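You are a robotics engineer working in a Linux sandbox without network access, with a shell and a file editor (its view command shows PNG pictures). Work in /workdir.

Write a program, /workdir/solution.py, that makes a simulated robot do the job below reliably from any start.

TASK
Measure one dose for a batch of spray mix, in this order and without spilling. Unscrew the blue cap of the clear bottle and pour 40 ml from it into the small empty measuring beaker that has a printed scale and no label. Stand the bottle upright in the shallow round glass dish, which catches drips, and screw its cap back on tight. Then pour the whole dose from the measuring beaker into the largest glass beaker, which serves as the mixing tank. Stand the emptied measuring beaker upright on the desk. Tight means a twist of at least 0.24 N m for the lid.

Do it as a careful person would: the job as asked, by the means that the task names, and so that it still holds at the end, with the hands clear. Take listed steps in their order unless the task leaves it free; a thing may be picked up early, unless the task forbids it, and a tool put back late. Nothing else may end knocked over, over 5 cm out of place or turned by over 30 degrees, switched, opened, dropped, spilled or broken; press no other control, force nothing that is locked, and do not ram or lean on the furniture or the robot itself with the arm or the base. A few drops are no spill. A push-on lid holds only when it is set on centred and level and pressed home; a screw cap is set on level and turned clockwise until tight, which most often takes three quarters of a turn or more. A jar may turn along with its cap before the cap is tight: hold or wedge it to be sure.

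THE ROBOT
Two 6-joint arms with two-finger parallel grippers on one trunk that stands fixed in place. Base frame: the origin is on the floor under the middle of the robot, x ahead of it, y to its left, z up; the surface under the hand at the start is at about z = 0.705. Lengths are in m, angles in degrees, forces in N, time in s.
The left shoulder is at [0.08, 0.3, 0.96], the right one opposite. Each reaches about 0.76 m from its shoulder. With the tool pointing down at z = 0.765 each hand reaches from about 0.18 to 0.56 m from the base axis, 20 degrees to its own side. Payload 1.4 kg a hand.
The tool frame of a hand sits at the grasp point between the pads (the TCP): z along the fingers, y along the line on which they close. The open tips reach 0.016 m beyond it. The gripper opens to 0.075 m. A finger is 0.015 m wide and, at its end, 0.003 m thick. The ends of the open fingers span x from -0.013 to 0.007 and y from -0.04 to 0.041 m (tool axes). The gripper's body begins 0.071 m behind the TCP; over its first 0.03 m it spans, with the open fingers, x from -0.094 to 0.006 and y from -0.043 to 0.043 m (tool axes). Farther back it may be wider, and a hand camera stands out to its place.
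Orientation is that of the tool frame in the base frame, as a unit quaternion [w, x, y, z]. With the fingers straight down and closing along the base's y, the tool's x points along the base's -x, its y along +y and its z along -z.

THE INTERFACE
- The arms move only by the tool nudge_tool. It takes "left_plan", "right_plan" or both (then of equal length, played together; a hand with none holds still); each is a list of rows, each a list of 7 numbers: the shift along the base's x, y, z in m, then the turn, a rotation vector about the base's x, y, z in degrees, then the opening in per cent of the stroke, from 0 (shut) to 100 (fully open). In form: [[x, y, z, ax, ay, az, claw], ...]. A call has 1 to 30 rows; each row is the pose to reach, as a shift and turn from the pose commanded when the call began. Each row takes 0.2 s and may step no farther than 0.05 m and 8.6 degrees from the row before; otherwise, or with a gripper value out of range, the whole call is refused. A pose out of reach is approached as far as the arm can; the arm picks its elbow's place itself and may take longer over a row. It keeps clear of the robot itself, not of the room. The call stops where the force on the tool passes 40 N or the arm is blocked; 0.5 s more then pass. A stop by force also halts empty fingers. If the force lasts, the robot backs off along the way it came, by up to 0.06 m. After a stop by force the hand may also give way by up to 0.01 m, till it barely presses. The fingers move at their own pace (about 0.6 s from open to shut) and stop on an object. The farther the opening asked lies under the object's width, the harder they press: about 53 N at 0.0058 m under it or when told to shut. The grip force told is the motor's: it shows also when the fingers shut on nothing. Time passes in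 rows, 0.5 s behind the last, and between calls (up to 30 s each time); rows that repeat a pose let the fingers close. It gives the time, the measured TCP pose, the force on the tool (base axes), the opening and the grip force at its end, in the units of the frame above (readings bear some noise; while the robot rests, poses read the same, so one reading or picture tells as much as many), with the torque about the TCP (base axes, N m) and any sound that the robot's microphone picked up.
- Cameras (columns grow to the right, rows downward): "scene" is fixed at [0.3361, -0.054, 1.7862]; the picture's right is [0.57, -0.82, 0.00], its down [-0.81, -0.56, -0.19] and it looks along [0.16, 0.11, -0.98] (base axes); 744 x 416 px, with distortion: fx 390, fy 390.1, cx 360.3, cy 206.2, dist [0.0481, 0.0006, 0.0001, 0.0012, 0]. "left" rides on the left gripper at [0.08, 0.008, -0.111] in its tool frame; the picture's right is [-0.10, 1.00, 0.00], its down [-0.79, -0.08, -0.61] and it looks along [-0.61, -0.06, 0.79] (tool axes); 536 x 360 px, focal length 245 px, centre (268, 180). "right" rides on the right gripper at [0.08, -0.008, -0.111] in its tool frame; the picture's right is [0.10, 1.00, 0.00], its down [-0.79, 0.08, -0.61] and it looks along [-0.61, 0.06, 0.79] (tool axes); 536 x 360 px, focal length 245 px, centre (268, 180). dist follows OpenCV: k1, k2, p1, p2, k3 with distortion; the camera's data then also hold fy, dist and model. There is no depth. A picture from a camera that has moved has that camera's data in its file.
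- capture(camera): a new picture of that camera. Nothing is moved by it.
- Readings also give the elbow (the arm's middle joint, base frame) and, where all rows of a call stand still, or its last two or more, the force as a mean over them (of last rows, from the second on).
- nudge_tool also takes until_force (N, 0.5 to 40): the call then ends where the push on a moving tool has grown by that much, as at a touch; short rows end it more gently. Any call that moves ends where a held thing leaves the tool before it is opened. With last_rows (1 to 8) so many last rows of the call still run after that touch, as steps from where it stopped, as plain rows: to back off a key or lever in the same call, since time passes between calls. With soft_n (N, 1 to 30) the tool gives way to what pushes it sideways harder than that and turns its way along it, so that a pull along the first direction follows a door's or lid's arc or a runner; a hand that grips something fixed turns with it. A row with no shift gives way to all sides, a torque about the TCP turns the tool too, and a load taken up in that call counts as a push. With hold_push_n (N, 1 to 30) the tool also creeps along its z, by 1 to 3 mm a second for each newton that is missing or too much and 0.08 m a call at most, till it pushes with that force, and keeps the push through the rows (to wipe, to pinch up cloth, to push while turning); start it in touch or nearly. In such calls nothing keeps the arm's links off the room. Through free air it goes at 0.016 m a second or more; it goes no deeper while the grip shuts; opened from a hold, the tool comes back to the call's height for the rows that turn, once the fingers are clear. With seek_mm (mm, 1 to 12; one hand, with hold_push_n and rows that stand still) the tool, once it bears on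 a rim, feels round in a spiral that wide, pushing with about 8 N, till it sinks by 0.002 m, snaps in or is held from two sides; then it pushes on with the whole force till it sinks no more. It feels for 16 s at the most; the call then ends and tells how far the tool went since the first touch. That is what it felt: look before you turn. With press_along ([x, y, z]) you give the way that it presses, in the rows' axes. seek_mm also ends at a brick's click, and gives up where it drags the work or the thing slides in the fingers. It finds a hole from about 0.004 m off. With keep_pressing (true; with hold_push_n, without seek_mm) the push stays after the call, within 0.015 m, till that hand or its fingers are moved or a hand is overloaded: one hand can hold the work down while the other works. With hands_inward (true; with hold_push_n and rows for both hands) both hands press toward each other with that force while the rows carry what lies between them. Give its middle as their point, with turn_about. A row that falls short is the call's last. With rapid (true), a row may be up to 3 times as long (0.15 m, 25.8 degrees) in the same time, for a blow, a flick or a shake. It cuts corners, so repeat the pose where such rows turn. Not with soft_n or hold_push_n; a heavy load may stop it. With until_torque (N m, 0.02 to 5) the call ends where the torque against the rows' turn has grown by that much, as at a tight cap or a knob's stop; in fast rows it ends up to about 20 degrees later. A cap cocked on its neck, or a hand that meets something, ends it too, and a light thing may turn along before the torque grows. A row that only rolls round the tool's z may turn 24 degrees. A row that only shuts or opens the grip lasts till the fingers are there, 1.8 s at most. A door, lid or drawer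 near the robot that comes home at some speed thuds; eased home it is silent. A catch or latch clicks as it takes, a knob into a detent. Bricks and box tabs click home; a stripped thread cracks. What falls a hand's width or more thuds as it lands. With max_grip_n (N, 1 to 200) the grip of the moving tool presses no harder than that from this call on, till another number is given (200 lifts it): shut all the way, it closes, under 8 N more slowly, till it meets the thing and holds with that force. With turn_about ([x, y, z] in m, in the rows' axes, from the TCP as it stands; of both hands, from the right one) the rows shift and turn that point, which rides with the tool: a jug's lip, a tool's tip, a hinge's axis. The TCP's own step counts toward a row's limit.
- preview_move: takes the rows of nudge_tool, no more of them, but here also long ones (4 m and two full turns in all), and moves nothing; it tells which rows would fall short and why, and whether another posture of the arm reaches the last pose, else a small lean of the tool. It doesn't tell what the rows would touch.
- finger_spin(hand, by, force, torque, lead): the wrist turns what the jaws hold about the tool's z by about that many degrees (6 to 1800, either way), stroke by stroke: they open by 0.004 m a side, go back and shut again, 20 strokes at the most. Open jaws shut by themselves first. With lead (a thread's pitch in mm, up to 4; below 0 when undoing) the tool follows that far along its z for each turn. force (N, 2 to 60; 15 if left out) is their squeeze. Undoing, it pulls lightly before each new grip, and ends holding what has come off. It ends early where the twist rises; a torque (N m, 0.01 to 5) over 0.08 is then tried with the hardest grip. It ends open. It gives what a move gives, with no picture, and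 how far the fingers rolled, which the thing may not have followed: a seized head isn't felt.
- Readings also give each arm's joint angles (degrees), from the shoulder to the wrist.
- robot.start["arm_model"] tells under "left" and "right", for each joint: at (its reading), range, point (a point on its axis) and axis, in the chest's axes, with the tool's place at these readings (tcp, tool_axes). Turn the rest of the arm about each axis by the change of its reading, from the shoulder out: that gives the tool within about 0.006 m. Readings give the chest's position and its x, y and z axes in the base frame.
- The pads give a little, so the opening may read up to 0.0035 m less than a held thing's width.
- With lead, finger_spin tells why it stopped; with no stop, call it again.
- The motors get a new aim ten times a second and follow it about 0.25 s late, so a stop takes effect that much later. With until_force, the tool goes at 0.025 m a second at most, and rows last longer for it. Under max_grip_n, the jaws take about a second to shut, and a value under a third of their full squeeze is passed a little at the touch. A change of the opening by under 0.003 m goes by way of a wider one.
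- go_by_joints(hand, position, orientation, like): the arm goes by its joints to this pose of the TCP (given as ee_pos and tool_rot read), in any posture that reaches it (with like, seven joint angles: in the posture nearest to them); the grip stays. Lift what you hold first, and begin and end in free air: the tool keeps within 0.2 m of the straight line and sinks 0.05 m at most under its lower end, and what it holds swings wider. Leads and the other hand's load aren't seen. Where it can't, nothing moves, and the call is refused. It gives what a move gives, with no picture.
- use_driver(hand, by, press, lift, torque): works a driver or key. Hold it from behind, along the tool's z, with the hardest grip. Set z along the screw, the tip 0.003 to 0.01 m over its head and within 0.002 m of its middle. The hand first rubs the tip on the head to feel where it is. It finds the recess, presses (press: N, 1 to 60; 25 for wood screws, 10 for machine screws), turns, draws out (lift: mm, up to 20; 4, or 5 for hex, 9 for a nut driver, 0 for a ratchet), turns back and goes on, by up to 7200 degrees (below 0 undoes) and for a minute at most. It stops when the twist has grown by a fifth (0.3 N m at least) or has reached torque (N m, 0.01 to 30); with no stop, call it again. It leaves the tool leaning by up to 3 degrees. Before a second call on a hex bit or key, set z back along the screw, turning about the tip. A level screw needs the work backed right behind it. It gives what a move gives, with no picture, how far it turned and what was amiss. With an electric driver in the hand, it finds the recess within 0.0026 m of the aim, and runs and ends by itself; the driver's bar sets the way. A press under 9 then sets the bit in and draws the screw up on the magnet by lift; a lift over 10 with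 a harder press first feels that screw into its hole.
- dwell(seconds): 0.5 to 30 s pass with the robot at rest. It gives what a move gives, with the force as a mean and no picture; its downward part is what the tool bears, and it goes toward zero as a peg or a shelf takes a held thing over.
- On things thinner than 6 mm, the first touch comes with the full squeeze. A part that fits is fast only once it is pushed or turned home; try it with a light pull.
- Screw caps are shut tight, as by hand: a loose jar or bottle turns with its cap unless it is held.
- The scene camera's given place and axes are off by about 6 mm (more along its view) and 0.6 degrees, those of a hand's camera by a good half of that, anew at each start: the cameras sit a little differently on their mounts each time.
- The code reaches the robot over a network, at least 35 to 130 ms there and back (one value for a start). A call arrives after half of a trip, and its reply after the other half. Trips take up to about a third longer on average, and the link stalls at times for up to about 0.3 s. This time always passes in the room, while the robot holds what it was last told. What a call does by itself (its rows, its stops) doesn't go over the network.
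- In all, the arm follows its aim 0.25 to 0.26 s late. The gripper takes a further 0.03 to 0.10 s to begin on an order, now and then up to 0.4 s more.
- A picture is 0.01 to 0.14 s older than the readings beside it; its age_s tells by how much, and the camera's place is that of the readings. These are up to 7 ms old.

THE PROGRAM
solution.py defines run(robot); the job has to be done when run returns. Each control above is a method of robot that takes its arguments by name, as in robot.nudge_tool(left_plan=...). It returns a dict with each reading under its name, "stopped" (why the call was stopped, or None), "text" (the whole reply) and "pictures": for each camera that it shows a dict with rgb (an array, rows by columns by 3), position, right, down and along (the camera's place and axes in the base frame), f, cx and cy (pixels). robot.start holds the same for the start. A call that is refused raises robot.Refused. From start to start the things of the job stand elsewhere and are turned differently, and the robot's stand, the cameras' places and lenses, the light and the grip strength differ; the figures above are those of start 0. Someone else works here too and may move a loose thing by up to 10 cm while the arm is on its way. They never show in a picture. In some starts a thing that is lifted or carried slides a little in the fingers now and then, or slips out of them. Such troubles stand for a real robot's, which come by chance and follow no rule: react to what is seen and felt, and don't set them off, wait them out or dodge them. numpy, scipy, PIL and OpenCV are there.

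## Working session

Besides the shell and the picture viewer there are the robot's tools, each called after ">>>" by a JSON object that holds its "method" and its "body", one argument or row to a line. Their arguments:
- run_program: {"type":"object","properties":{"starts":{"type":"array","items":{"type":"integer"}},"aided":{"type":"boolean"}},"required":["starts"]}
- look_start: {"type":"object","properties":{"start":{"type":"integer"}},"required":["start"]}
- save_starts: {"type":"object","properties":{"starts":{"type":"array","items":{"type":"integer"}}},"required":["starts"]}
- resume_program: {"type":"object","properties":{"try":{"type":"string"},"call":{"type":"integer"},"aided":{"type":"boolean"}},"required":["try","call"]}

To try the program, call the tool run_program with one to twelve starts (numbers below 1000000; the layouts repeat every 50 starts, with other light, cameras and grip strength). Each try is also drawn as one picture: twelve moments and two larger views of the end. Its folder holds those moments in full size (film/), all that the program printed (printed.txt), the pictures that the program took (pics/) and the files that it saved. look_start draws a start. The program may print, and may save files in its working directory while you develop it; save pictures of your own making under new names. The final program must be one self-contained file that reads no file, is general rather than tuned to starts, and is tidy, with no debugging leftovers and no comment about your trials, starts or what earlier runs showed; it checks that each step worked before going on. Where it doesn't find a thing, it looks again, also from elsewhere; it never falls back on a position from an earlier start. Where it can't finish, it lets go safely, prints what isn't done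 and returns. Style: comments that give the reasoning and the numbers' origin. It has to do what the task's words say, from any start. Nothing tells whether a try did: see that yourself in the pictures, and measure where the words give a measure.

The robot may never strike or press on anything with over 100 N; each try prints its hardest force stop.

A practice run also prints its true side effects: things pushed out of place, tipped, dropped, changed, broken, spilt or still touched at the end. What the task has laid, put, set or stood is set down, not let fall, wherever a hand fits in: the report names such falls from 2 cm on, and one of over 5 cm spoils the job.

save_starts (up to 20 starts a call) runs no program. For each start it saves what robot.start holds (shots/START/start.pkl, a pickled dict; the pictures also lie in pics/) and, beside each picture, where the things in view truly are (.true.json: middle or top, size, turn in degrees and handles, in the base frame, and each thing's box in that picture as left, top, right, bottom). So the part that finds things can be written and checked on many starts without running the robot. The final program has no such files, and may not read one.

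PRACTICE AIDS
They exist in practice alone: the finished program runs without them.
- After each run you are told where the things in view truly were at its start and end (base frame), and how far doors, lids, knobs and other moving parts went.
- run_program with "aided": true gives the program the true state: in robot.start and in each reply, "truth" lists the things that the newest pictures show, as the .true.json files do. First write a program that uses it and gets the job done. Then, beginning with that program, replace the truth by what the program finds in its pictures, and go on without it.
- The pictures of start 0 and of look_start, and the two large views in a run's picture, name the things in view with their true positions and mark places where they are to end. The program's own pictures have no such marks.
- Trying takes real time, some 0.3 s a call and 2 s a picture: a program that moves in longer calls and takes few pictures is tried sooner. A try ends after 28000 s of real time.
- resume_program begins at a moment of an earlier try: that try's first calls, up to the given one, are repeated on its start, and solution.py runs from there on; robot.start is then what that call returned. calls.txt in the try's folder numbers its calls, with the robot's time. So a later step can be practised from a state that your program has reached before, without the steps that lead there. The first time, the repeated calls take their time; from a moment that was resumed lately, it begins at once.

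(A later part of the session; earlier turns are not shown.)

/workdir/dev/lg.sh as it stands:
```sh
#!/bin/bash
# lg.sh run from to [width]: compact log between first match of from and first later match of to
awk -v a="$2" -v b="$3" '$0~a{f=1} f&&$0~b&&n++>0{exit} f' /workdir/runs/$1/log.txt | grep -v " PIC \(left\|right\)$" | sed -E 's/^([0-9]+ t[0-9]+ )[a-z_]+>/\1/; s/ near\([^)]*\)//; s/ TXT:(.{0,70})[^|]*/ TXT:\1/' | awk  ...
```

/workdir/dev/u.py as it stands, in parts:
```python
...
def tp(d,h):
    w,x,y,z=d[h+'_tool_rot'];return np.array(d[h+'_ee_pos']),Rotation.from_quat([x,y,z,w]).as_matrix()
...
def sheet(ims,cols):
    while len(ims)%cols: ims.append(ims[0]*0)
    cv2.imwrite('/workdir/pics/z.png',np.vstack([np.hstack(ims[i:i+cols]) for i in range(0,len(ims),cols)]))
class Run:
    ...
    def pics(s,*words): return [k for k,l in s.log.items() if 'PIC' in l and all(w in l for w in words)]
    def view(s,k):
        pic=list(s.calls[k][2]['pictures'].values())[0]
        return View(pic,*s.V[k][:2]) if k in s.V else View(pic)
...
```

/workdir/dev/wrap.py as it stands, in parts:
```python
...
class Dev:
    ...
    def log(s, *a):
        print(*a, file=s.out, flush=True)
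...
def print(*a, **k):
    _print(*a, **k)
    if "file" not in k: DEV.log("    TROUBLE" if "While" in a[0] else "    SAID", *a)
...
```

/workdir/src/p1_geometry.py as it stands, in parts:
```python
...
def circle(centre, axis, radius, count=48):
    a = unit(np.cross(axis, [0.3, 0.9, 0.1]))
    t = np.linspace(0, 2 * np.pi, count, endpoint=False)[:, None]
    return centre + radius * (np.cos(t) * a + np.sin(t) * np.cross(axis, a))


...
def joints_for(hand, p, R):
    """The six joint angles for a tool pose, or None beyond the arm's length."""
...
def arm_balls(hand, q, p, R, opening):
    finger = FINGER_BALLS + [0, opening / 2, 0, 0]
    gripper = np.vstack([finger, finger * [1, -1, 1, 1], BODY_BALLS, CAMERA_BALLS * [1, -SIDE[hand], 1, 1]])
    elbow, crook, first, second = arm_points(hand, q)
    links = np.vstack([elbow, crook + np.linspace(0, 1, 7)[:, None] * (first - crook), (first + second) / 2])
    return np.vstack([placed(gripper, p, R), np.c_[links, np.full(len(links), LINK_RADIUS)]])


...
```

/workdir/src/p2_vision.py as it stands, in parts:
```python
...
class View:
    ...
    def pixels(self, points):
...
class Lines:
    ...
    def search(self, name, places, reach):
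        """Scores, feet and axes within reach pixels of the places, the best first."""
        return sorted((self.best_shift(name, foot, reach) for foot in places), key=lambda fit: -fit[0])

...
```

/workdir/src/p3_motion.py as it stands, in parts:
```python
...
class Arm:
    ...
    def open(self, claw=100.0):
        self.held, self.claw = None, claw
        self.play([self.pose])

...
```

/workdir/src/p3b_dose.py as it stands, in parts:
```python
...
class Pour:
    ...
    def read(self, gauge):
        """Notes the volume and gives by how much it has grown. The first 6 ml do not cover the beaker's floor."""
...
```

View /workdir/runs/029_start344/film.png

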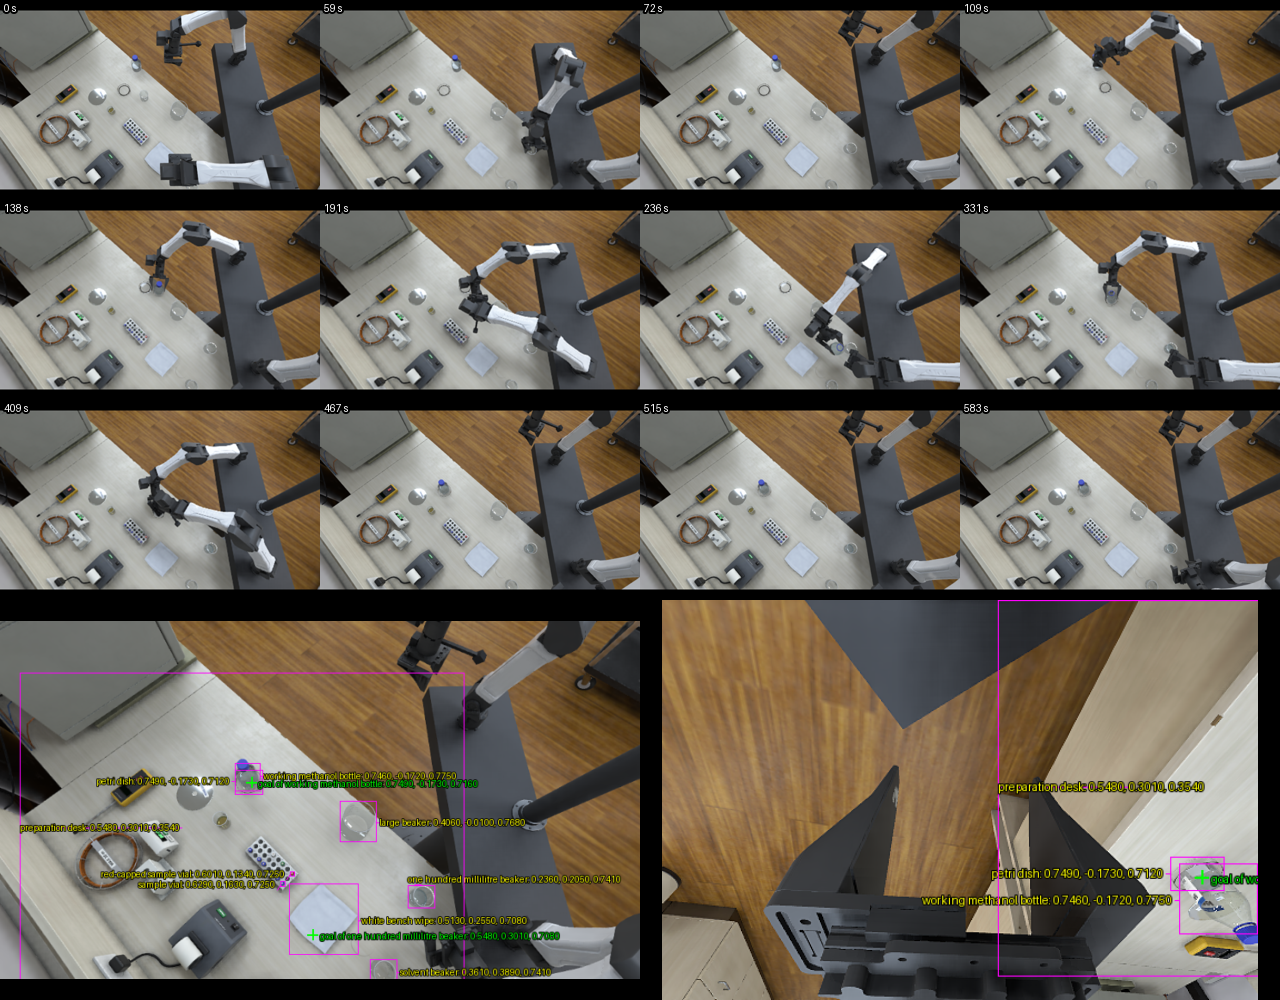

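```bash
cd /workdir; cat dev/u.py | head -60; grep -l "robot's body\|would meet" runs/*/log.txt | head -40; grep -h "^370 \|^371 " runs/029_start344/log.txt
```

```text
import sys,pickle,glob,time
for _f in ('p1_geometry','p2_vision'): exec(compile(open('/workdir/src/%s.py'%_f).read(),_f,'exec'))
np.set_printoptions(precision=1,suppress=True,linewidth=200)
N=dict(beaker="one hundred millilitre beaker", dish="petri dish", tank="large beaker",bottle="working methanol bottle",cap="lid")
def tp(d,h):
    w,x,y,z=d[h+'_tool_rot'];return np.array(d[h+'_ee_pos']),Rotation.from_quat([x,y,z,w]).as_matrix()
def load(f,mount=None):
    if not f.endswith('.pkl'): f=glob.glob(f+'*.pkl')[0]
    d=pickle.load(open(f,'rb'));cam=list(d['pictures'])[0]
    if cam=='scene': return View(d['pictures'][cam]),d
    p,R=tp(d,cam);return View(d['pictures'][cam],p+R@(mount or d['mount'])[cam],CAMERA_AXES[cam]@R.T),d
def true(d,k): return np.array(d['T'][N[k]]['centre'])
def look_at(v,c,size=(240,330),scale=0.00033):
    a=unit(c-v.position);r=unit(np.cross(a,UP));u=np.cross(r,a)
    X,Y=np.meshgrid(np.arange(size[0])-size[0]/2,size[1]/2-np.arange(size[1]))
    px=v.pixels(c+scale*(X[...,None]*r+Y[...,None]*u)).astype(np.float32)
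    return cv2.remap(v.rgb,px[...,0],px[...,1],cv2.INTER_CUBIC).clip(0,255).astype(np.uint8)[...,::-1].copy()
def sheet(ims,cols):
    while len(ims)%cols: ims.append(ims[0]*0)
    cv2.imwrite('/workdir/pics/z.png',np.vstack([np.hstack(ims[i:i+cols]) for i in range(0,len(ims),cols)]))
class Run:
    def __init__(s,name):
        f=open('/workdir/runs/%s/rec.pkl'%name,'rb');s.start=pickle.load(f);s.calls=[None];s.V={};s.name=name
        try:
            while True: s.calls.append(pickle.load(f))
        except (EOFError,pickle.UnpicklingError): pass
        try:
            f=open('/workdir/runs/%s/views.pkl'%name,'rb')
            while True: k,*r=pickle.load(f);s.V[k]=r
        except (EOFError,FileNotFoundError): pass
        s.log={int(l.split()[0]):l for l in open('/workdir/runs/%s/log.txt'%name) if l[0].isdigit()}
    def pics(s,*words): return [k for k,l in s.log.items() if 'PIC' in l and all(w in l for w in words)]
    def view(s,k):
        pic=list(s.calls[k][2]['pictures'].values())[0]
        return View(pic,*s.V[k][:2]) if k in s.V else View(pic)
    def true(s,k,name):
        for j in range(k,0,-1):
            for t in s.calls[j][2].get('truth') or []:
                if t['name']==N[name]: return np.array(t['centre'])
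    def raw(s,k,scale=1.0):
        im=s.view(k).rgb.astype(np.uint8)[...,::-1]
        im=cv2.resize(im[::-1,::-1] if k in s.V else im,None,fx=scale,fy=scale,interpolation=cv2.INTER_AREA)
        return tag(im,k)
def tag(im,t):
    im=im.copy();cv2.putText(im,str(t),(3,12),0,0.45,(0,255,255),1);return im
def crop(v,c,half=70,z=3,img=None,pts=()):
    u,w=np.round(v.pixels(c)).astype(int)
    im=np.pad(v.rgb if img is None else img,((200,200),(200,200),(0,0)))[w+200-half:w+200+half,u+200-half:u+200+half]
    im=cv2.resize(im.clip(0,255).astype(np.uint8)[...,::-1],None,fx=z,fy=z,interpolation=cv2.INTER_CUBIC)
    for p,col in pts:
        for x,y in p: cv2.circle(im,(int((x-u+half+.5)*z),int((y-w+half+.5)*z)),1,col,-1)
    return im[::-1,::-1].copy()
def grey(a,k): return np.dstack([128+k*(a-np.median(a))]*3)
runs/010_start12/log.txt
runs/010_start7/log.txt
runs/011_start18/log.txt
runs/013_start7/log.txt
runs/018_start112/log.txt
runs/023_start28/log.txt
runs/024_start52/log.txt
runs/029_start144/log.txt
runs/029_start244/log.txt
runs/029_start294/log.txt
runs/029_start344/log.txt
runs/029_start44/log.txt
370 t471 empty_beaker>take_beaker>approach>travel L17 d(34,-142,-130) r(-23,-58,-103) c100 ->(237,270,812) F(3,3,-1) M(7,7,-4) o74.8  TXT:left hand out of reach, approached as far as the arm can: row 16 (row 16: the arm would meet the robot's body; short by 0.007 m and 3.0 degrees)
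371 t472 empty_beaker>take_beaker>approach>settle L2 d(-9,-12,-1) r(-3,-5,-4) c100 ->(237,270,812) F(2,1,1) M(6,7,2) o74.8  TXT:left hand out of reach, approached as far as the arm can: row 1 (row 1: the arm would meet the robot's body; short by 0.007 m and 4.0 degrees)
```

```bash
cd /workdir; cat src/p3b_dose.py; dev/lg.sh 029_start244 pour_dose give_up 260 | head -70
```

```text
# -------------------------------------------------------------------------------------------------- dose

DOSE = 40.0


def bottle_tipped(held, rim, heading, azimuth, tilt):
    """The lip comes in and down as the bottle tips, to 16 mm over the rim.

    As the stream leaps, it stays 8 mm short of the rim's middle. The bottle's foot stays clear of the desk.
    """
    foot_clear = DESK + 0.04 + MOUTH_HEIGHT * np.cos(np.radians(tilt)) + 0.02 * np.sin(np.radians(tilt))
    z = max(rim[2] + 0.016 + 0.001 * max(0.0, 76 - tilt), foot_clear)
    lip = np.r_[rim[:2], z] - (0.008 + 0.064 * max(0.0, 1 - tilt / 72)) * toward(azimuth)
    return held.pouring(lip, heading, azimuth, tilt, MOUTH_HEIGHT, MOUTH_RADIUS)


def head(portion):
    """How many ml must stand over the lip for a portion to run out in two seconds, by a weir's law."""
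    return 3.2 * portion ** 0.74


class Pour:
    """The bottle over the measuring beaker, watched by the left hand's camera, which stays where it is."""
    ML_PER_DEGREE = 8.0  # what comes to stand over the lip while the bottle lies about level
    DRY_TILT = 76.0  # the bottle is half full, so it gives nothing until it is nearly level
    WET_TILT = 90.0  # where it waits after a tilt that must have given something, whatever the readings' error

    def __init__(self, left, right, heading, azimuth, rim, seen, volume):
        self.left, self.right, self.heading, self.azimuth = left, right, heading, azimuth
        self.rim = rim  # where the right arm has it
        self.seen = seen  # where the left camera has it, and its axis
        self.offset = None  # of the bottle's ring, from the right arm's readings to the left camera
        self.tilt, self.volume = 0.0, volume

    def pose(self, tilt):
        return bottle_tipped(self.right.held, self.rim, self.heading, self.azimuth, tilt)

    def tip_to(self, tilt, seconds=0.0):
        """The turn is reckoned from the last command, and the mouth's place is put right only while nothing flows,
        so that a tilt asked for twice is the same twice."""
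        right, start = self.right, self.pose(self.tilt)
        lack = start[0] + start[1] @ (right.held.foot + MOUTH_HEIGHT * right.held.axis) - right.held_point(MOUTH_HEIGHT)
        if tilt <= max(self.tilt, self.DRY_TILT) and np.linalg.norm(lack) > 0.002:
            start = start[0] - lack, start[1]
        path = [self.pose(t) for t in np.linspace(self.tilt, tilt, int(abs(tilt - self.tilt) / 8) + 2)[1:]]
        poses, self.tilt = paced([start] + path, 0.02, 6.0), tilt
        right.play(poses + poses[-1:] * max(0, round((seconds - 0.5) / 0.2) - len(poses)), start)

    def watch(self):
        """The camera sees ring and rim together, which tells where the rim is for the right arm."""
        view, right = self.left.look(), self.right
        rim, axis = self.seen
        score, foot, axis = Lines(view).refine("beaker", rim - Gauge.RIM_HEIGHT * axis, axis)
        if score < 0.25:
            raise Trouble("the measuring beaker is no longer where it was")
        gauge = Gauge(view, foot + Gauge.RIM_HEIGHT * axis, axis)
        self.seen = gauge.rim, gauge.axis
        ring = right.held_point(RING_HEIGHT)
        near = ring + (gauge.rim - self.rim if self.offset is None else self.offset)
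        seen, _ = fit_ring(view, near, 0.035, right.pose[1] @ right.held.axis)
        if seen is not None:
            rim = ring + swing(gauge.axis, UP) @ (gauge.rim - seen)
            self.rim = rim if self.offset is None else (rim + self.rim) / 2
            self.offset = seen - ring
        return gauge, seen is not None

    def aim(self):
        """Tips the bottle to short of pouring, and on the way brings its mouth over the beaker by sight."""
        self.tip_to(35)
        self.right.settle(self.pose(35), 0.004, 2)
        for tilt in (58, 66, self.DRY_TILT - 6):
            self.tip_to(tilt, 1.0)
            gauge, aimed = self.watch()
        if not aimed:
            raise Trouble("the left hand's camera does not find the bottle's neck over the beaker")
        return gauge

    def read(self, gauge):
        """Notes the volume and gives by how much it has grown. The first 6 ml do not cover the beaker's floor."""
        reading = gauge.volume()
        if reading is None and self.volume > 0:
            self.tip_to(self.tilt, 2.0)
            reading = self.watch()[0].volume()
        if reading is None and (self.volume > 0 or self.tilt > self.WET_TILT):
            raise Trouble("the liquid's surface does not show")
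        before, self.volume = self.volume, reading or 0.0
        return max(0.0, self.volume - before)

    def meter(self):
        """Pours in portions, as only a calm surface can be read; each portion tells how far to tip for the next."""
        self.read(self.aim())
        portion, tilt = 0.0, self.DRY_TILT
        while self.volume < DOSE - 1.5:  # a portion comes out up to 3 ml larger than meant
            wanted = min(14.0, 0.7 * (DOSE - self.volume) + 0.3)  # a gentle stream, and never all that is lacking
            least = min(1.5, 0.45 * wanted)  # a portion that reads smaller may have been misread by that much
            tilt += np.clip((portion + head(wanted) - head(max(portion, least))) / self.ML_PER_DEGREE, -1.5, 2.0)
            if tilt > 108:
                raise Trouble("the bottle gives no more")
            self.tip_to(tilt, 2.0)
            self.tip_to(tilt - 7, 3.0)  # far enough back to stop the stream
            portion = self.read(self.watch()[0])

151 t215 glance>scene PIC scene
152 t218 approach>travel L11 d(-204,316,-99) r(11,18,7) c0 ->(297,311,808) F(5,-0,-1) M(4,3,5) o32.1  |B(530,-24,772) t2 y54 |L(296,311,806) t18 y-5
153 t219 approach>wait L3 d(0,0,0) r(0,0,0) c0 ->(297,311,808) F(3,0,-1) M(10,2,9) o32.1  {find beaker r0.03 -> 0.66 (237.1,197.3,707.1) axis(1,-1)} {__init__ q0.92}
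155 t222 lift>settle R4 d(0,0,35) r(0,0,0) c0 ->(519,-19,788) F(4,-0,-6) M(11,-4,2) o63.4  |B(524,-27,780) t1 y52
156 t223 lift>settle R2 d(5,3,21) r(2,-2,0) c0 ->(522,-17,802) F(-4,-0,-4) M(-3,-8,2) o63.3  |B(527,-25,793) t1 y52
157 t228 travel R22 d(-202,199,10) r(2,0,37) c0 ->(330,183,828) F(-8,-5,-1) M(-7,-9,-2) o63.3  |B(340,175,814) t5 y89 {fit_ring -> (334.4,176.8,868.1) ax(1,-4,57)}
159 t230 meter>aim>tip_to R7 d(-10,3,-4) r(-6,-34,-0) c0 ->(316,182,816) F(7,7,-5) M(3,18,-5) o63.3  |B(329,171,802) t30 y92 {tip_to 35.0 read 30.79}
160 t231 meter>aim>settle R1 d(4,-0,8) r(-2,-4,-4) c0 ->(319,181,824) F(7,6,-6) M(10,7,3) o63.3  |B(332,170,810) t34 y89
161 t233 meter>aim>tip_to R5 d(-5,2,-14) r(-4,-23,-0) c0 ->(312,180,806) F(4,6,-4) M(0,13,-1) o63.3  |B(326,167,795) t56 y88 {tip_to 58.0 read 57.21} {__init__ q0.89} {fit_ring -> (284.0,178.4,819.6) ax(-46,5,34)} {watch rim(235.4,201.8,789.0)}
163 t234 meter>aim>tip_to R2 d(-8,12,-5) r(-1,-8,-0) c0 ->(302,192,801) F(3,6,-3) M(-2,18,-4) o63.3  |B(317,179,790) t64 y88 {tip_to 66.0 read 65.24} {__init__ q0.86} {fit_ring -> (273.0,185.2,808.3) ax(-50,5,26)} {watch rim(234.2,204.3,789.9)}
165 t235 meter>aim>tip_to R2 d(-2,4,-1) r(-1,-4,0) c0 ->(300,194,800) F(2,4,-5) M(4,11,-3) o63.3  |B(315,182,789) t68 y87 {tip_to 70.0 read 69.34} {__init__ q0.87} {fit_ring -> (269.9,188.4,804.8) ax(-52,6,22)} {watch rim(233.5,205.5,790.4)} {volume None }
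167 t238 meter>tip_to R8 d(-1,0,2) r(-1,-8,0) c0 ->(303,195,805) F(3,4,-5) M(-6,26,-2) o63.3  |B(319,182,795) t76 y86 {tip_to 78.0 read 77.18}
168 t241 meter>tip_to R12 d(-4,3,-4) r(1,7,-0) c0 ->(295,198,807) F(-3,-4,-2) M(6,-1,3) o63.3  |B(310,186,797) t70 y88 {tip_to 71.0 read 71.20} {__init__ q0.88} {fit_ring -> (264.6,190.3,810.8) ax(-53,5,20)} {watch rim(233.1,206.5,790.6)} {volume None }
170 t244 meter>tip_to R8 d(-0,0,4) r(-2,-9,0) c0 ->(299,202,817) F(4,0,-0) M(-3,84,38) o63.3  |B(316,190,808) t78 y87 {tip_to 80.0 read 78.67}
171 t247 meter>tip_to R12 d(-2,-2,-17) r(1,7,-0) c0 ->(295,202,805) F(-1,-3,0) M(1,19,-1) o63.3  |B(310,190,795) t72 y87 {tip_to 73.0 read 73.25} {__init__ q0.88} {fit_ring -> (263.3,194.9,807.3) ax(-54,4,18)} {watch rim(233.1,206.5,790.6)} {volume None }
173 t248 meter>tip_to R8 d(1,-0,6) r(-2,-9,0) c0 ->(294,204,806) F(1,1,1) M(-17,61,15) o63.3  TXT:right hand out of reach, approached as far as the arm can: row 2 (row  {tip_to 82.0 read 73.85}
174 t251 meter>tip_to R12 d(1,-3,-12) r(1,7,0) c0 ->(294,197,790) F(-1,-3,-1) M(10,1,-2) o63.3  |B(308,186,780) t67 y88 |b(237,189,741) t0 y22 {tip_to 75.0 read 68.15} {__init__ q0.82} {fit_ring -> (263.0,190.5,795.9) ax(-52,4,23)} {watch rim(232.3,205.9,790.8
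176 t253 meter>tip_to R8 d(0,-0,8) r(-2,-9,0) c0 ->(297,195,788) F(2,3,-3) M(4,9,-2) o63.3  TXT:right hand out of reach, approached as far as the arm can: row 2 (row |B(313,182,778) t71 y87 {tip_to 84.0 read 71.54}
177 t256 meter>tip_to R12 d(-4,4,3) r(1,7,-0) c0 ->(291,199,794) F(-3,-5,-2) M(5,0,0) o63.3  |B(304,187,784) t65 y89 {tip_to 77.0 read 65.87} {__init__ q0.84} {fit_ring -> (260.4,191.4,801.8) ax(-51,4,25)} {watch rim(231.5,205.9,790.8)} {volume None }
179 t258 meter>tip_to R8 d(-0,0,9) r(-2,-9,0) c0 ->(298,199,801) F(4,4,-2) M(-7,67,23) o63.3  |B(314,186,792) t72 y87 {tip_to 86.0 read 73.11}
180 t261 meter>tip_to R12 d(-5,-0,-9) r(1,7,-0) c0 ->(287,200,796) F(-2,-4,-1) M(8,-2,2) o63.3  |B(301,188,786) t67 y88 {tip_to 79.0 read 67.89} {__init__ q0.81} {fit_ring -> (256.0,192.5,802.4) ax(-52,4,23)} {watch rim(230.6,205.7,790.8)} {volume None }
182 t264 meter>tip_to R8 d(-0,0,9) r(-2,-9,-0) c0 ->(292,201,804) F(5,2,0) M(-6,92,35) o63.3  |B(308,189,794) t72 y87 {tip_to 88.0 read 72.89}
183 t267 meter>tip_to R12 d(1,-2,-12) r(1,7,0) c0 ->(288,200,795) F(-2,-4,-1) M(9,7,-6) o63.3  |B(302,189,785) t68 y88 |b(235,189,741) t0 y21 {tip_to 81.0 read 68.36} {__init__ q0.82} {fit_ring -> (256.4,193.5,800.9) ax(-52,4,23)} {watch rim(229.9,205.4,790.4)
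185 t268 meter>tip_to R8 d(-1,0,9) r(-2,-9,-0) c0 ->(287,202,796) F(3,2,-1) M(5,70,18) o63.3  TXT:right hand out of reach, approached as far as the arm can: row 2 (row |L(294,311,805) t18 y-5 {tip_to 90.0 read 69.36}
186 t272 meter>tip_to R12 d(3,-3,-8) r(1,7,-0) c0 ->(290,196,787) F(-2,-4,-1) M(9,0,-2) o63.3  |B(303,185,777) t64 y88 |b(231,188,741) t0 y20 {tip_to 83.0 read 65.21} {__init__ q0.83} {fit_ring -> (258.8,189.8,795.1) ax(-51,4,26)} {watch rim(227.9,205.0,790.4)
188 t274 meter>tip_to R8 d(-1,0,9) r(-2,-9,0) c0 ->(296,192,783) F(5,3,-3) M(5,35,9) o63.3  |B(313,178,773) t70 y87 {tip_to 92.0 read 71.04}
189 t277 meter>tip_to R12 d(-8,6,7) r(1,7,-0) c0 ->(286,195,789) F(0,-3,-5) M(4,-5,-2) o63.3  |B(302,182,778) t64 y88 {tip_to 85.0 read 64.82} {__init__ q0.80} {fit_ring -> (258.0,188.7,796.6) ax(-50,5,26)} {watch rim(225.8,205.2,790.5)} {volume None }
191 t280 meter>tip_to R8 d(-1,0,9) r(-2,-9,-0) c0 ->(290,200,805) F(3,2,-3) M(-6,53,19) o63.3  |B(308,187,795) t72 y86 {tip_to 94.0 read 73.15}
192 t283 meter>tip_to R12 d(-4,-2,-13) r(1,7,0) c0 ->(277,201,800) F(-3,-3,-2) M(7,1,3) o63.3  |B(291,190,790) t66 y89 {tip_to 87.0 read 67.10} {__init__ q0.84} {fit_ring -> (246.5,193.8,807.4) ax(-51,4,24)} {watch rim(225.1,205.1,790.5)} {volume None }
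194 t286 meter>tip_to R8 d(-2,0,9) r(-2,-9,-0) c0 ->(284,202,811) F(6,1,1) M(-4,105,47) o63.3  |B(301,189,802) t73 y87 {tip_to 96.0 read 73.85}
195 t286 meter>tip_to R12 d(3,-3,-18) r(1,7,-0) c0 ->(284,202,811) F(4,0,1) M(-6,98,48) o63.3  TXT:right hand out of reach, approached as far as the arm can: row 1 (row  {tip_to 89.0 read 73.84} {__init__ q0.86} {fit_ring -> (254.3,193.4,813.1) ax(-54,4,18)} {
197 t288 meter>tip_to R8 d(-2,0,9) r(-2,-9,0) c0 ->(284,202,811) F(4,0,2) M(-5,94,39) o63.3  TXT:right hand out of reach, approached as far as the arm can: row 1 (row  {tip_to 98.0 read 73.84}
198 t289 meter>tip_to R12 d(0,-2,-18) r(1,7,0) c0 ->(284,202,811) F(4,0,2) M(-4,93,43) o63.3  TXT:right hand out of reach, approached as far as the arm can: row 1 (row  {tip_to 91.0 read 73.84} {__init__ q0.87} {fit_ring -> (254.5,193.0,813.0) ax(-54,4,18)} {w
200 t290 tip_to R17 d(15,-5,-2) r(17,89,0) c0 ->(284,202,811) F(4,-1,1) M(9,81,42) o63.3  TXT:right hand out of reach, approached as far as the arm can: row 1 (row  {tip_to 0.0 read 73.84} {TROUBLE While trying to pour 40 ml into the measuring beaker: the liqu
201 t290 glance>scene PIC scene
202 t292 approach>travel L4 d(-39,-35,22) r(-0,0,-1) c0 ->(258,277,831) F(5,2,0) M(-7,1,-9) o32.1  |L(257,277,829) t17 y-6
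203 t293 approach>wait L3 d(0,0,0) r(0,0,0) c0 ->(259,277,831) F(3,2,0) M(-5,0,-4) o32.1  {find beaker r0.03 -> 0.57 (224.9,195.8,707.8) axis(1,-1)} {__init__ q0.82}
205 t297 travel R11 d(27,2,10) r(16,72,-9) c0 ->(306,207,811) F(-8,-7,-1) M(3,-11,1) o63.3  |B(313,198,796) t4 y80 |b(228,188,741) t0 y19 {fit_ring -> (307.4,205.8,851.5) ax(-3,3,57)}
207 t299 meter>aim>tip_to R7 d(7,-7,13) r(3,-35,-0) c0 ->(313,193,812) F(5,4,-5) M(-1,11,4) o63.3  |B(326,182,797) t34 y82 {tip_to 35.0 read 34.51}
208 t300 meter>aim>settle R1 d(-3,10,13) r(3,-0,2) c0 ->(309,200,819) F(1,-1,-4) M(-10,6,-6) o63.3  |B(322,189,803) t34 y84
209 t301 meter>aim>settle R1 d(1,4,6) r(1,-0,0) c0 ->(313,207,828) F(4,5,-5) M(-11,-2,-1) o63.3  |B(326,196,813) t35 y85
210 t302 meter>aim>tip_to R5 d(-9,-3,-17) r(2,-23,0) c0 ->(300,201,808) F(4,6,-5) M(-8,21,5) o63.3  |B(315,191,794) t56 y92 {tip_to 58.0 read 57.28} {__init__ q0.84} {fit_ring -> (275.0,184.5,815.9) ax(-47,-7,32)} {watch rim(218.1,204.0,793.6)}
212 t304 meter>aim>tip_to R2 d(-14,14,-3) r(1,-8,0) c0 ->(286,215,806) F(3,4,-4) M(-7,23,2) o63.3  |B(303,205,793) t65 y94 {tip_to 66.0 read 65.49} {__init__ q0.81} {fit_ring -> (256.8,200.8,811.7) ax(-50,-10,25)} {watch rim(218.8,202.4,792.8)}
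214 t305 meter>aim>tip_to R2 d(-3,-0,-0) r(0,-4,-0) c0 ->(287,216,809) F(4,3,-5) M(-7,42,21) o63.3  |B(304,206,796) t69 y95 {tip_to 70.0 read 69.35} {__init__ q0.82} {fit_ring -> (257.8,199.6,811.5) ax(-52,-10,22)} {watch rim(218.7,202.3,792.8)} {volume None }
216 t308 meter>tip_to R8 d(-1,-0,2) r(1,-8,0) c0 ->(290,220,824) F(6,0,-1) M(-18,91,63) o63.3  |B(308,210,812) t74 y96 {tip_to 78.0 read 74.51}
217 t309 meter>tip_to R12 d(-8,-4,-22) r(-1,7,-0) c0 ->(290,220,824) F(6,1,-1) M(-21,94,66) o63.3  TXT:right hand out of reach, approached as far as the arm can: row 1 (row  {tip_to 71.0 read 74.65} {__init__ q0.83} {fit_ring -> (261.1,201.8,821.8) ax(-54,-11,
219 t310 meter>tip_to R8 d(-0,-0,4) r(1,-9,0) c0 ->(290,220,824) F(5,0,-1) M(-22,94,60) o63.3  TXT:right hand out of reach, approached as far as the arm can: row 1 (row  {tip_to 80.0 read 74.65}
220 t311 meter>tip_to R12 d(-10,-4,-24) r(-1,7,0) c0 ->(290,220,824) F(5,1,-0) M(-19,92,61) o63.3  TXT:right hand out of reach, approached as far as the arm can: row 1 (row  {tip_to 73.0 read 74.65} {__init__ q0.83} {fit_ring -> (261.4,201.1,821.8) ax(-54,-11,
222 t312 meter>tip_to R8 d(0,0,6) r(1,-9,0) c0 ->(290,220,824) F(5,1,-0) M(-23,93,65) o63.3  TXT:right hand out of reach, approached as far as the arm can: row 1 (row  {tip_to 82.0 read 74.65}
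223 t313 meter>tip_to R12 d(-11,-4,-25) r(-1,7,0) c0 ->(290,220,824) F(5,0,-1) M(-15,91,65) o63.3  TXT:right hand out of reach, approached as far as the arm can: row 1 (row  {tip_to 75.0 read 74.61} {__init__ q0.77} {fit_ring -> (261.7,200.6,821.5) ax(-54,-11,
225 t314 meter>tip_to R8 d(0,0,8) r(1,-9,-0) c0 ->(290,220,824) F(5,2,0) M(-20,87,62) o63.3  TXT:right hand out of reach, approached as far as the arm can: row 1 (row  {tip_to 84.0 read 74.61}
226 t315 meter>tip_to R12 d(-11,-3,-26) r(-1,7,0) c0 ->(290,220,824) F(5,0,-0) M(-20,89,61) o63.3  TXT:right hand out of reach, approached as far as the arm can: row 1 (row  {tip_to 77.0 read 74.61} {__init__ q0.79} {fit_ring -> (261.9,200.4,821.4) ax(-54,-11,
228 t316 meter>tip_to R8 d(-0,-0,9) r(1,-9,0) c0 ->(290,220,824) F(4,0,-1) M(-20,94,64) o63.3  TXT:right hand out of reach, approached as far as the arm can: row 1 (row  {tip_to 86.0 read 74.61}
229 t317 meter>tip_to R12 d(-12,-3,-26) r(-1,7,-0) c0 ->(290,219,824) F(5,1,-0) M(-20,90,64) o63.3  TXT:right hand out of reach, approached as far as the arm can: row 1 (row  {tip_to 79.0 read 74.61} {__init__ q0.83} {fit_ring -> (262.2,200.1,821.3) ax(-54,-10
231 t318 meter>tip_to R8 d(-1,-0,9) r(1,-9,0) c0 ->(290,219,824) F(5,-1,-0) M(-21,94,61) o63.3  TXT:right hand out of reach, approached as far as the arm can: row 1 (row  {tip_to 88.0 read 74.70}
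232 t319 meter>tip_to R12 d(-12,-3,-25) r(-1,7,-0) c0 ->(290,219,824) F(5,0,-2) M(-21,91,58) o63.3  TXT:right hand out of reach, approached as far as the arm can: row 1 (row  {tip_to 81.0 read 74.73} {__init__ q0.81} {fit_ring -> (262.3,199.8,821.1) ax(-54,-10
234 t320 meter>tip_to R8 d(-1,-0,9) r(1,-9,-0) c0 ->(290,219,824) F(5,0,-1) M(-21,91,62) o63.3  TXT:right hand out of reach, approached as far as the arm can: row 1 (row  {tip_to 90.0 read 74.73}
235 t321 meter>tip_to R12 d(-13,-2,-25) r(-1,7,-0) c0 ->(290,219,824) F(6,1,-1) M(-20,93,64) o63.3  TXT:right hand out of reach, approached as far as the arm can: row 1 (row  {tip_to 83.0 read 74.73} {__init__ q0.81} {fit_ring -> (262.7,199.3,820.8) ax(-54,-10
237 t322 meter>tip_to R8 d(-1,-0,9) r(1,-9,0) c0 ->(290,219,824) F(4,0,-1) M(-22,89,61) o63.3  TXT:right hand out of reach, approached as far as the arm can: row 1 (row  {tip_to 92.0 read 74.73}
238 t323 meter>tip_to R12 d(-13,-2,-25) r(-1,7,-0) c0 ->(290,219,824) F(5,1,-0) M(-17,90,60) o63.3  TXT:right hand out of reach, approached as far as the arm can: row 1 (row  {tip_to 85.0 read 74.73} {__init__ q0.80} {fit_ring -> (261.6,200.8,821.8) ax(-54,-11
240 t324 meter>tip_to R8 d(-1,-0,9) r(1,-9,-0) c0 ->(290,219,824) F(4,1,-1) M(-20,91,61) o63.3  TXT:right hand out of reach, approached as far as the arm can: row 1 (row  {tip_to 94.0 read 74.82}
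241 t325 meter>tip_to R12 d(-13,-3,-25) r(-1,7,0) c0 ->(290,219,824) F(5,1,-1) M(-18,88,59) o63.3  TXT:right hand out of reach, approached as far as the arm can: row 1 (row  {tip_to 87.0 read 74.82} {__init__ q0.80} {fit_ring -> (261.4,201.2,822.0) ax(-54,-11,
243 t327 meter>tip_to R8 d(-2,-0,9) r(1,-9,0) c0 ->(290,219,824) F(5,0,0) M(-20,90,59) o63.3  TXT:right hand out of reach, approached as far as the arm can: row 1 (row  {tip_to 96.0 read 74.82}
244 t328 meter>tip_to R12 d(-13,-3,-26) r(-1,7,0) c0 ->(291,219,824) F(4,0,-1) M(-20,91,59) o63.3  TXT:right hand out of reach, approached as far as the arm can: row 1 (row  {tip_to 89.0 read 74.82} {__init__ q0.82} {fit_ring -> (261.6,201.0,821.9) ax(-54,-11,
246 t329 meter>tip_to R8 d(-2,-0,9) r(1,-9,-0) c0 ->(291,219,824) F(5,-0,-0) M(-20,88,61) o63.3  TXT:right hand out of reach, approached as far as the arm can: row 1 (row  {tip_to 98.0 read 74.82}
247 t330 meter>tip_to R12 d(-13,-3,-26) r(-1,7,0) c0 ->(291,219,824) F(5,-1,-1) M(-22,88,59) o63.3  TXT:right hand out of reach, approached as far as the arm can: row 1 (row  {tip_to 91.0 read 74.82} {__init__ q0.79} {fit_ring -> (261.7,200.9,822.0) ax(-54,-11
249 t331 tip_to R17 d(4,-2,-11) r(-8,91,-0) c0 ->(291,219,824) F(5,-0,-0) M(-17,87,60) o63.3  TXT:right hand out of reach, approached as far as the arm can: row 1 (row  {tip_to 0.0 read 74.82} {TROUBLE While trying to pour 40 ml into the measuring beaker: the 
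250 t334 travel L10 d(-67,124,99) r(-1,27,64) c0 ->(194,401,932) F(2,2,1) M(2,-2,1) o32.1  |L(193,400,928) t43 y64
251 t340 travel R30 d(100,-614,107) r(42,64,-66) c0 ->(383,-383,934) F(-2,6,-2) M(-7,-4,-3) o63.3  |B(385,-383,924) t7 y3
```

```bash
cd /workdir; cat > dev/k4.py <<'E'
import sys,re,glob;a=sys.argv[1:];sys.argv=['x']
exec(open('/workdir/dev/u.py').read())
np.set_printoptions(precision=3,suppress=True)
for r in "010_start12 010_start7 011_start18 013_start7 018_start112 023_start28 024_start52 029_start144 029_start244 029_start294 029_start344 029_start44".split():
    try: R=Run(r)
    except Exception as e: print(r,e);continue
    last=None
    for k,c in enumerate(R.calls):
        if c and 'would meet' in c[2]['text']:
            t=c[2]['text'];m=re.search(r'(left|right) hand out of reach[^\n]*would meet ([^;)]*)',t)
            h=m.group(1);p,Rm=tp(c[2],h);q=joints_for(h,p,Rm)
            if last is not None and np.linalg.norm(p-last)<.01: continue
            last=p
            B=arm_balls(h,q,p,Rm,c[2][h+'_opening']);x,y,z,rr=B.T
            g=np.max([x-0.11,np.abs(y)-0.42,z-0.96],axis=0)-rr;i=g.argmin()
            print(r,k,h,m.group(2),p,'gap %.0f'%(1000*g[i]),'ball',i,'/',len(B),B[i],R.log[k].split()[2][-40:])
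E
python dev/k4.py
```

```text
010_start12 295 left the robot's body [0.274 0.395 0.863] gap -4 ball 31 / 43 [0.127 0.392 0.871 0.021] give_up>put_down>lower_to_touch>settle
010_start7 257 left the robot's body [0.277 0.395 0.876] gap -1 ball 31 / 43 [0.13  0.401 0.872 0.021] give_up>put_down>lower_to_touch>settle
011_start18 153 left the other arm [ 0.373 -0.202  0.875] gap 113 ball 39 / 43 [ 0.268 -0.04   1.12   0.047] recap>seat_cap
013_start7 131 right the robot's body [ 0.256 -0.327  0.829] gap 44 ball 42 / 43 [ 0.201 -0.492  0.914  0.047] stand_in_dish>approach>settle
018_start112 90 right the other arm [ 0.426 -0.098  0.814] gap 163 ball 34 / 43 [ 0.32  -0.263  1.065  0.047] uncap>carry>travel
018_start112 100 right the other arm [ 0.426 -0.097  0.804] gap 165 ball 34 / 43 [ 0.322 -0.262  1.059  0.047] uncap>put_down>lower_to_touch
023_start28 147 right the robot's body [ 0.263 -0.343  0.828] gap 36 ball 42 / 43 [ 0.193 -0.503  0.91   0.047] stand_in_dish>approach>travel
024_start52 290 left the robot's body [ 0.313 -0.052  0.835] gap 48 ball 31 / 43 [0.179 0.003 0.859 0.021] empty_beaker>approach>travel
029_start144 332 left the other arm [ 0.541 -0.05   0.848] gap 127 ball 34 / 43 [0.236 0.172 1.134 0.047] p>screw_tight>regrip_cap>grip_cap>settle
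029_start244 173 right the robot's body [0.294 0.204 0.806] gap 33 ball 31 / 43 [0.164 0.186 0.87  0.021] pour_dose>meter>tip_to
029_start244 176 right the robot's body [0.297 0.195 0.788] gap 38 ball 31 / 43 [0.169 0.18  0.859 0.021] pour_dose>meter>tip_to
029_start244 185 right the robot's body [0.287 0.202 0.796] gap 30 ball 31 / 43 [0.161 0.184 0.871 0.021] pour_dose>meter>tip_to
029_start244 195 right the robot's body [0.284 0.202 0.811] gap 22 ball 31 / 43 [0.153 0.185 0.876 0.021] pour_dose>meter>tip_to
029_start244 217 right the robot's body [0.29  0.22  0.824] gap 34 ball 31 / 43 [0.165 0.158 0.871 0.021] pour_dose>meter>tip_to
029_start244 269 right the robot's body [0.287 0.199 0.819] gap 22 ball 31 / 43 [0.153 0.182 0.875 0.021] pour_dose>meter>tip_to
029_start244 368 right the robot's body [0.282 0.203 0.809] gap 21 ball 31 / 43 [0.152 0.183 0.876 0.021] pour_dose>meter>tip_to
029_start244 371 right the robot's body [0.274 0.202 0.794] gap 23 ball 31 / 43 [0.154 0.182 0.876 0.021] pour_dose>meter>tip_to
029_start244 387 left the robot's body [0.288 0.312 0.8  ] gap 46 ball 31 / 43 [0.177 0.381 0.868 0.021] give_up>set_aside>carry>travel
029_start294 167 left the robot's body [0.301 0.275 0.821] gap 37 ball 41 / 43 [0.194 0.309 1.036 0.047] pour_dose>approach>travel
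029_start344 370 left the robot's body [0.237 0.27  0.812] gap 54 ball 10 / 43 [0.178 0.292 0.857 0.014] empty_beaker>take_beaker>approach>travel
029_start44 201 right the robot's body [0.295 0.223 0.811] gap 38 ball 31 / 43 [0.169 0.16  0.851 0.021] pour_dose>meter>tip_to
029_start44 210 right the robot's body [0.29  0.224 0.802] gap 39 ball 31 / 43 [0.17  0.162 0.859 0.021] pour_dose>meter>tip_to
```

View /workdir/runs/029_start244/film.png

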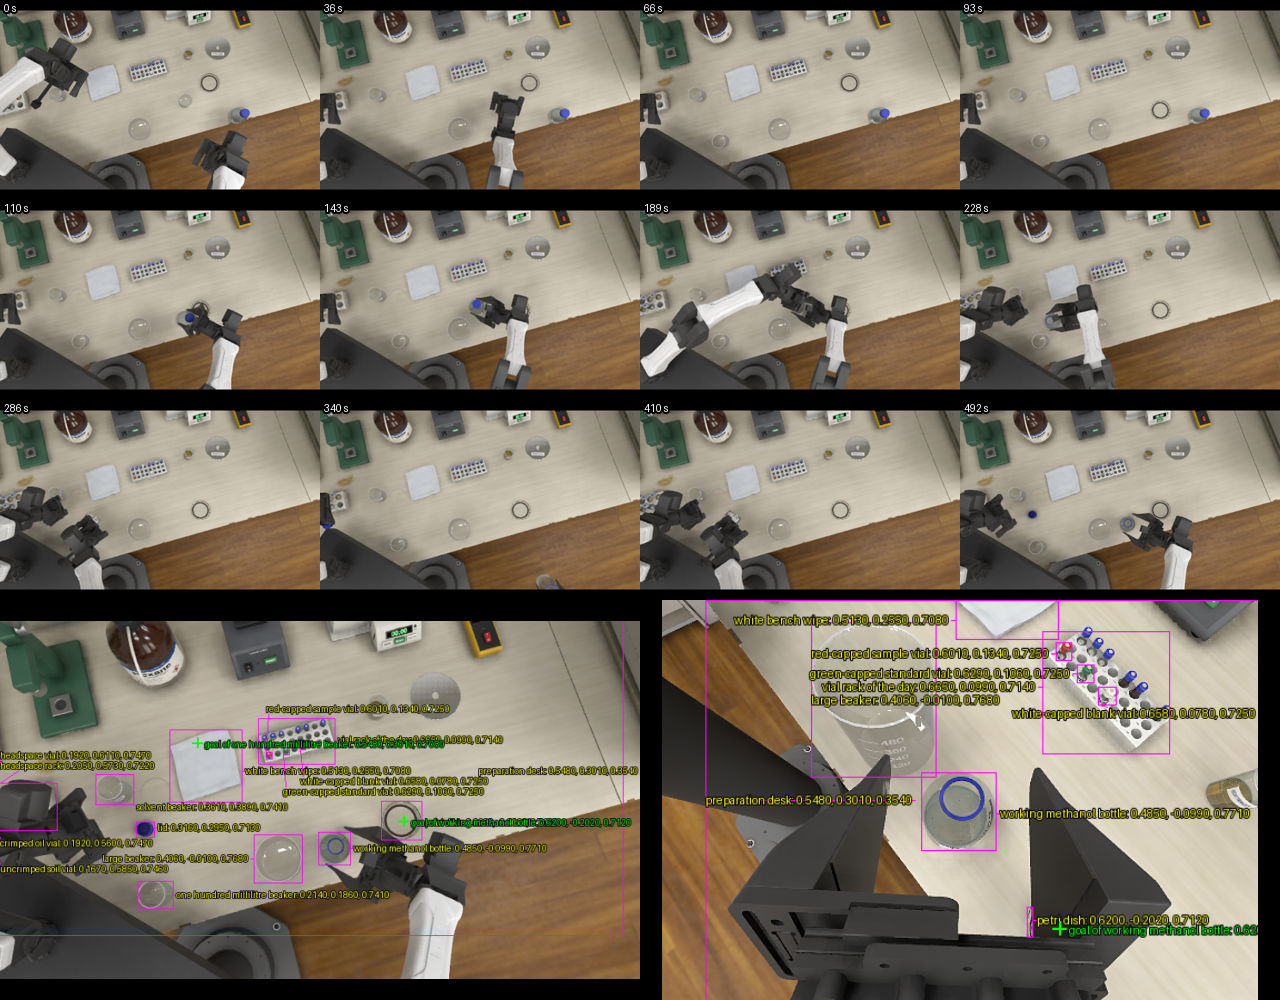

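```bash
cd /workdir; cat > dev/k5.py <<'E'
import sys,re,glob;a=sys.argv[1:];sys.argv=['x']
exec(open('/workdir/dev/u.py').read())
X,Y,Z0,Z1=map(float,a)
ims=[]
for r in "029_start344 029_start144 029_start294 029_start194".split():
    R=Run(r);k=R.pics('scene')[0];v=R.view(k)
    im=cv2.resize((255*(v.rgb/255)**.6).astype(np.uint8)[...,::-1],None,fx=1,fy=1)
    for z,col in ((Z0,(0,255,0)),(Z1,(0,0,255))):
        c=np.array([(-X,-Y,z),(X,-Y,z),(X,Y,z),(-X,Y,z),(-X,-Y,z)])
        for p,q in zip(c,c[1:]):
            for px in v.pixels(np.linspace(p,q,30)):
                if np.all(np.abs(px)<2000): cv2.circle(im,(int(px[0]),int(px[1])),1,col,-1)
    ims.append(cv2.resize(im,(744,416)))
sheet(ims,2)
E
python dev/k5.py 0.13 0.40 0.86 0.893
```

```text
(no output)
```

View /workdir/pics/z.png

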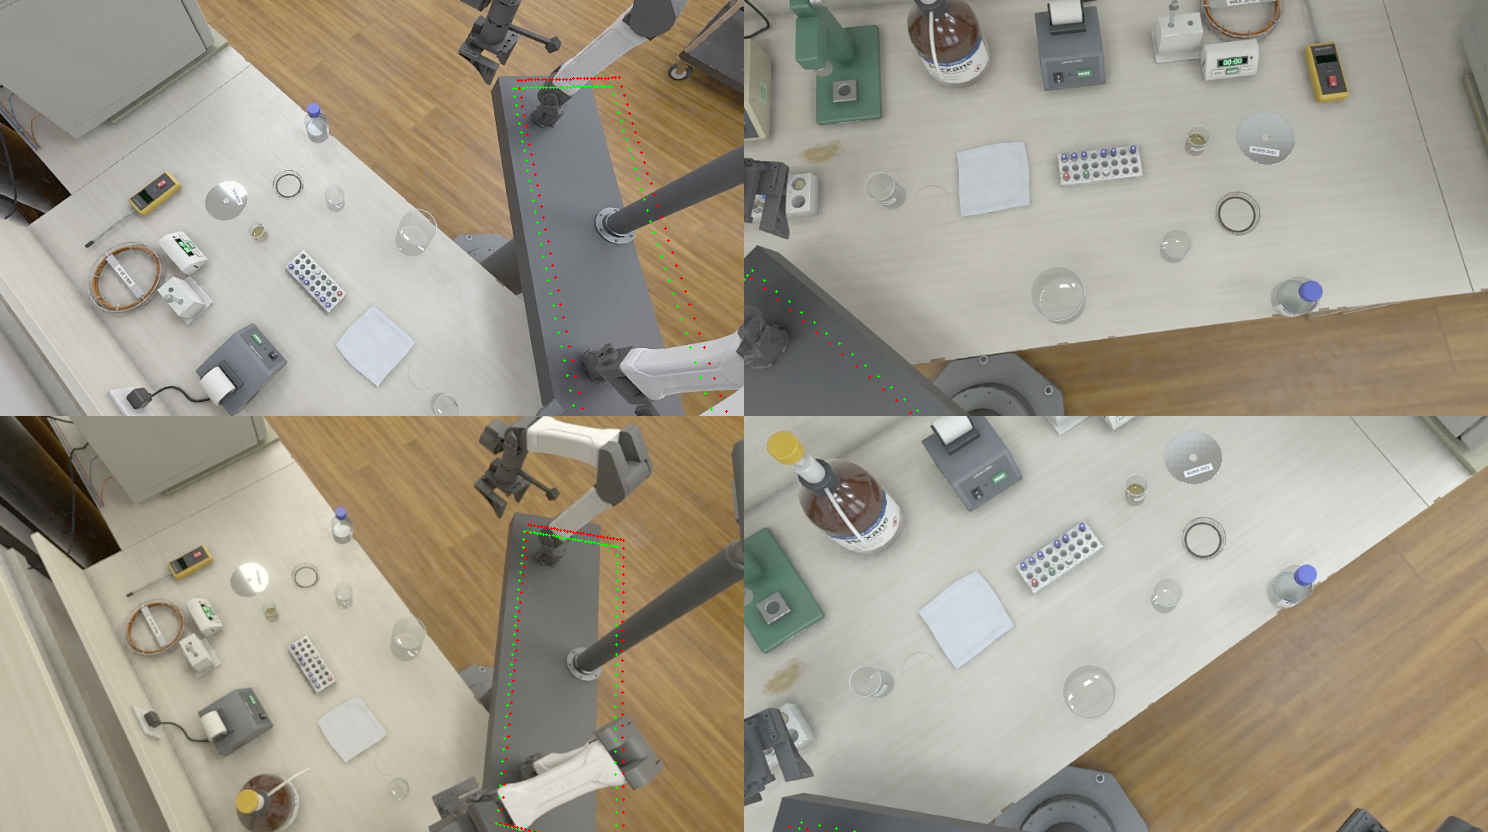

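```bash
cd /workdir; sed -i 's/(-X,-Y,z),(X,-Y,z),(X,Y,z),(-X,Y,z),(-X,-Y,z)/(-.06,-Y,z),(X,-Y,z),(X,Y,z),(-.06,Y,z),(-.06,-Y,z)/' dev/k5.py; python dev/k5.py 0.16 0.40 0.83 0.893
```

```text
(no output)
```

View /workdir/pics/z.png

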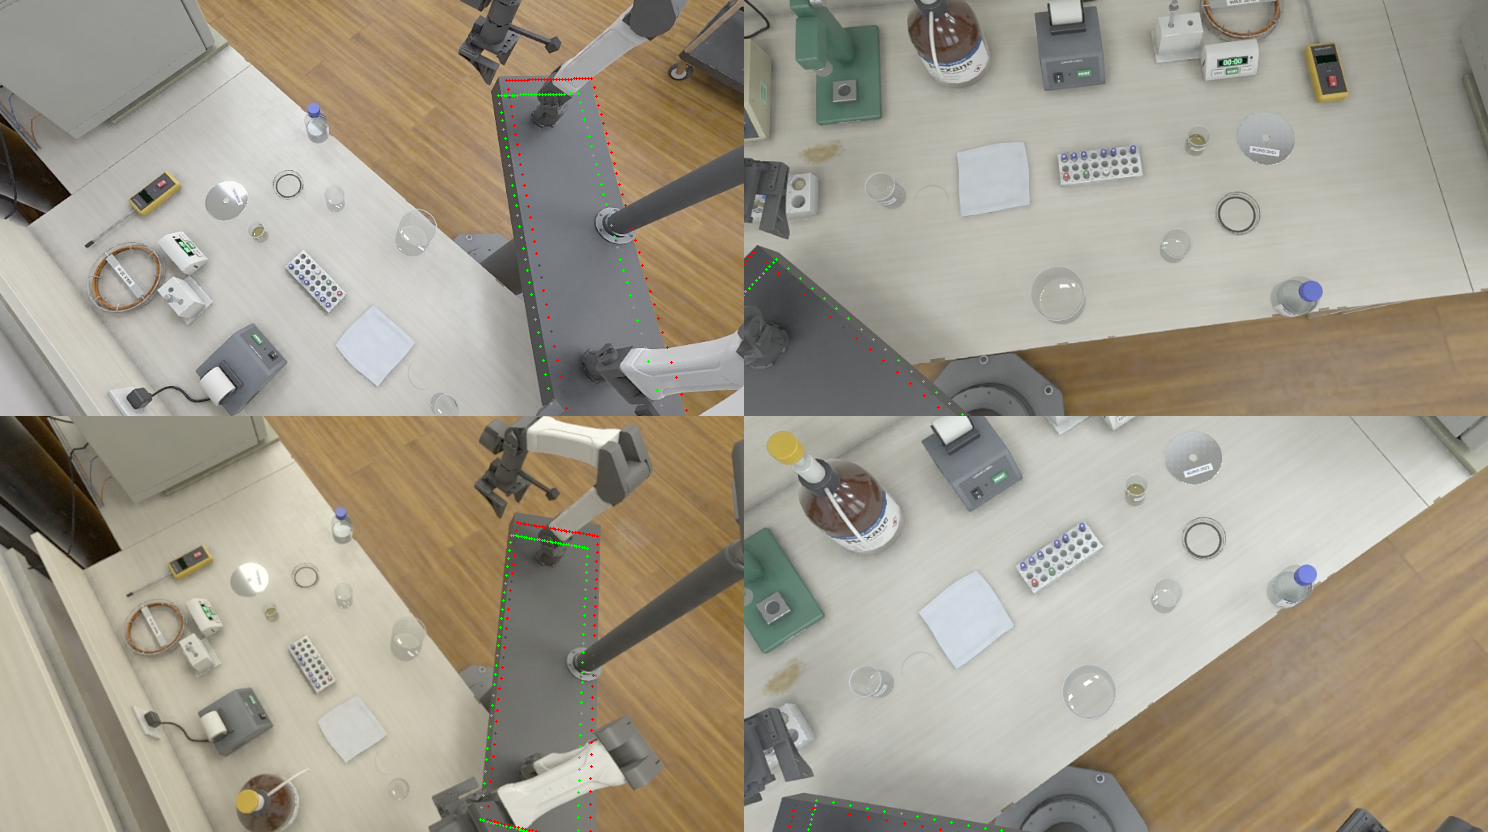

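```bash
cd /workdir; python dev/k5.py 0.16 0.42 0.80 0.85
```

```text
(no output)
```

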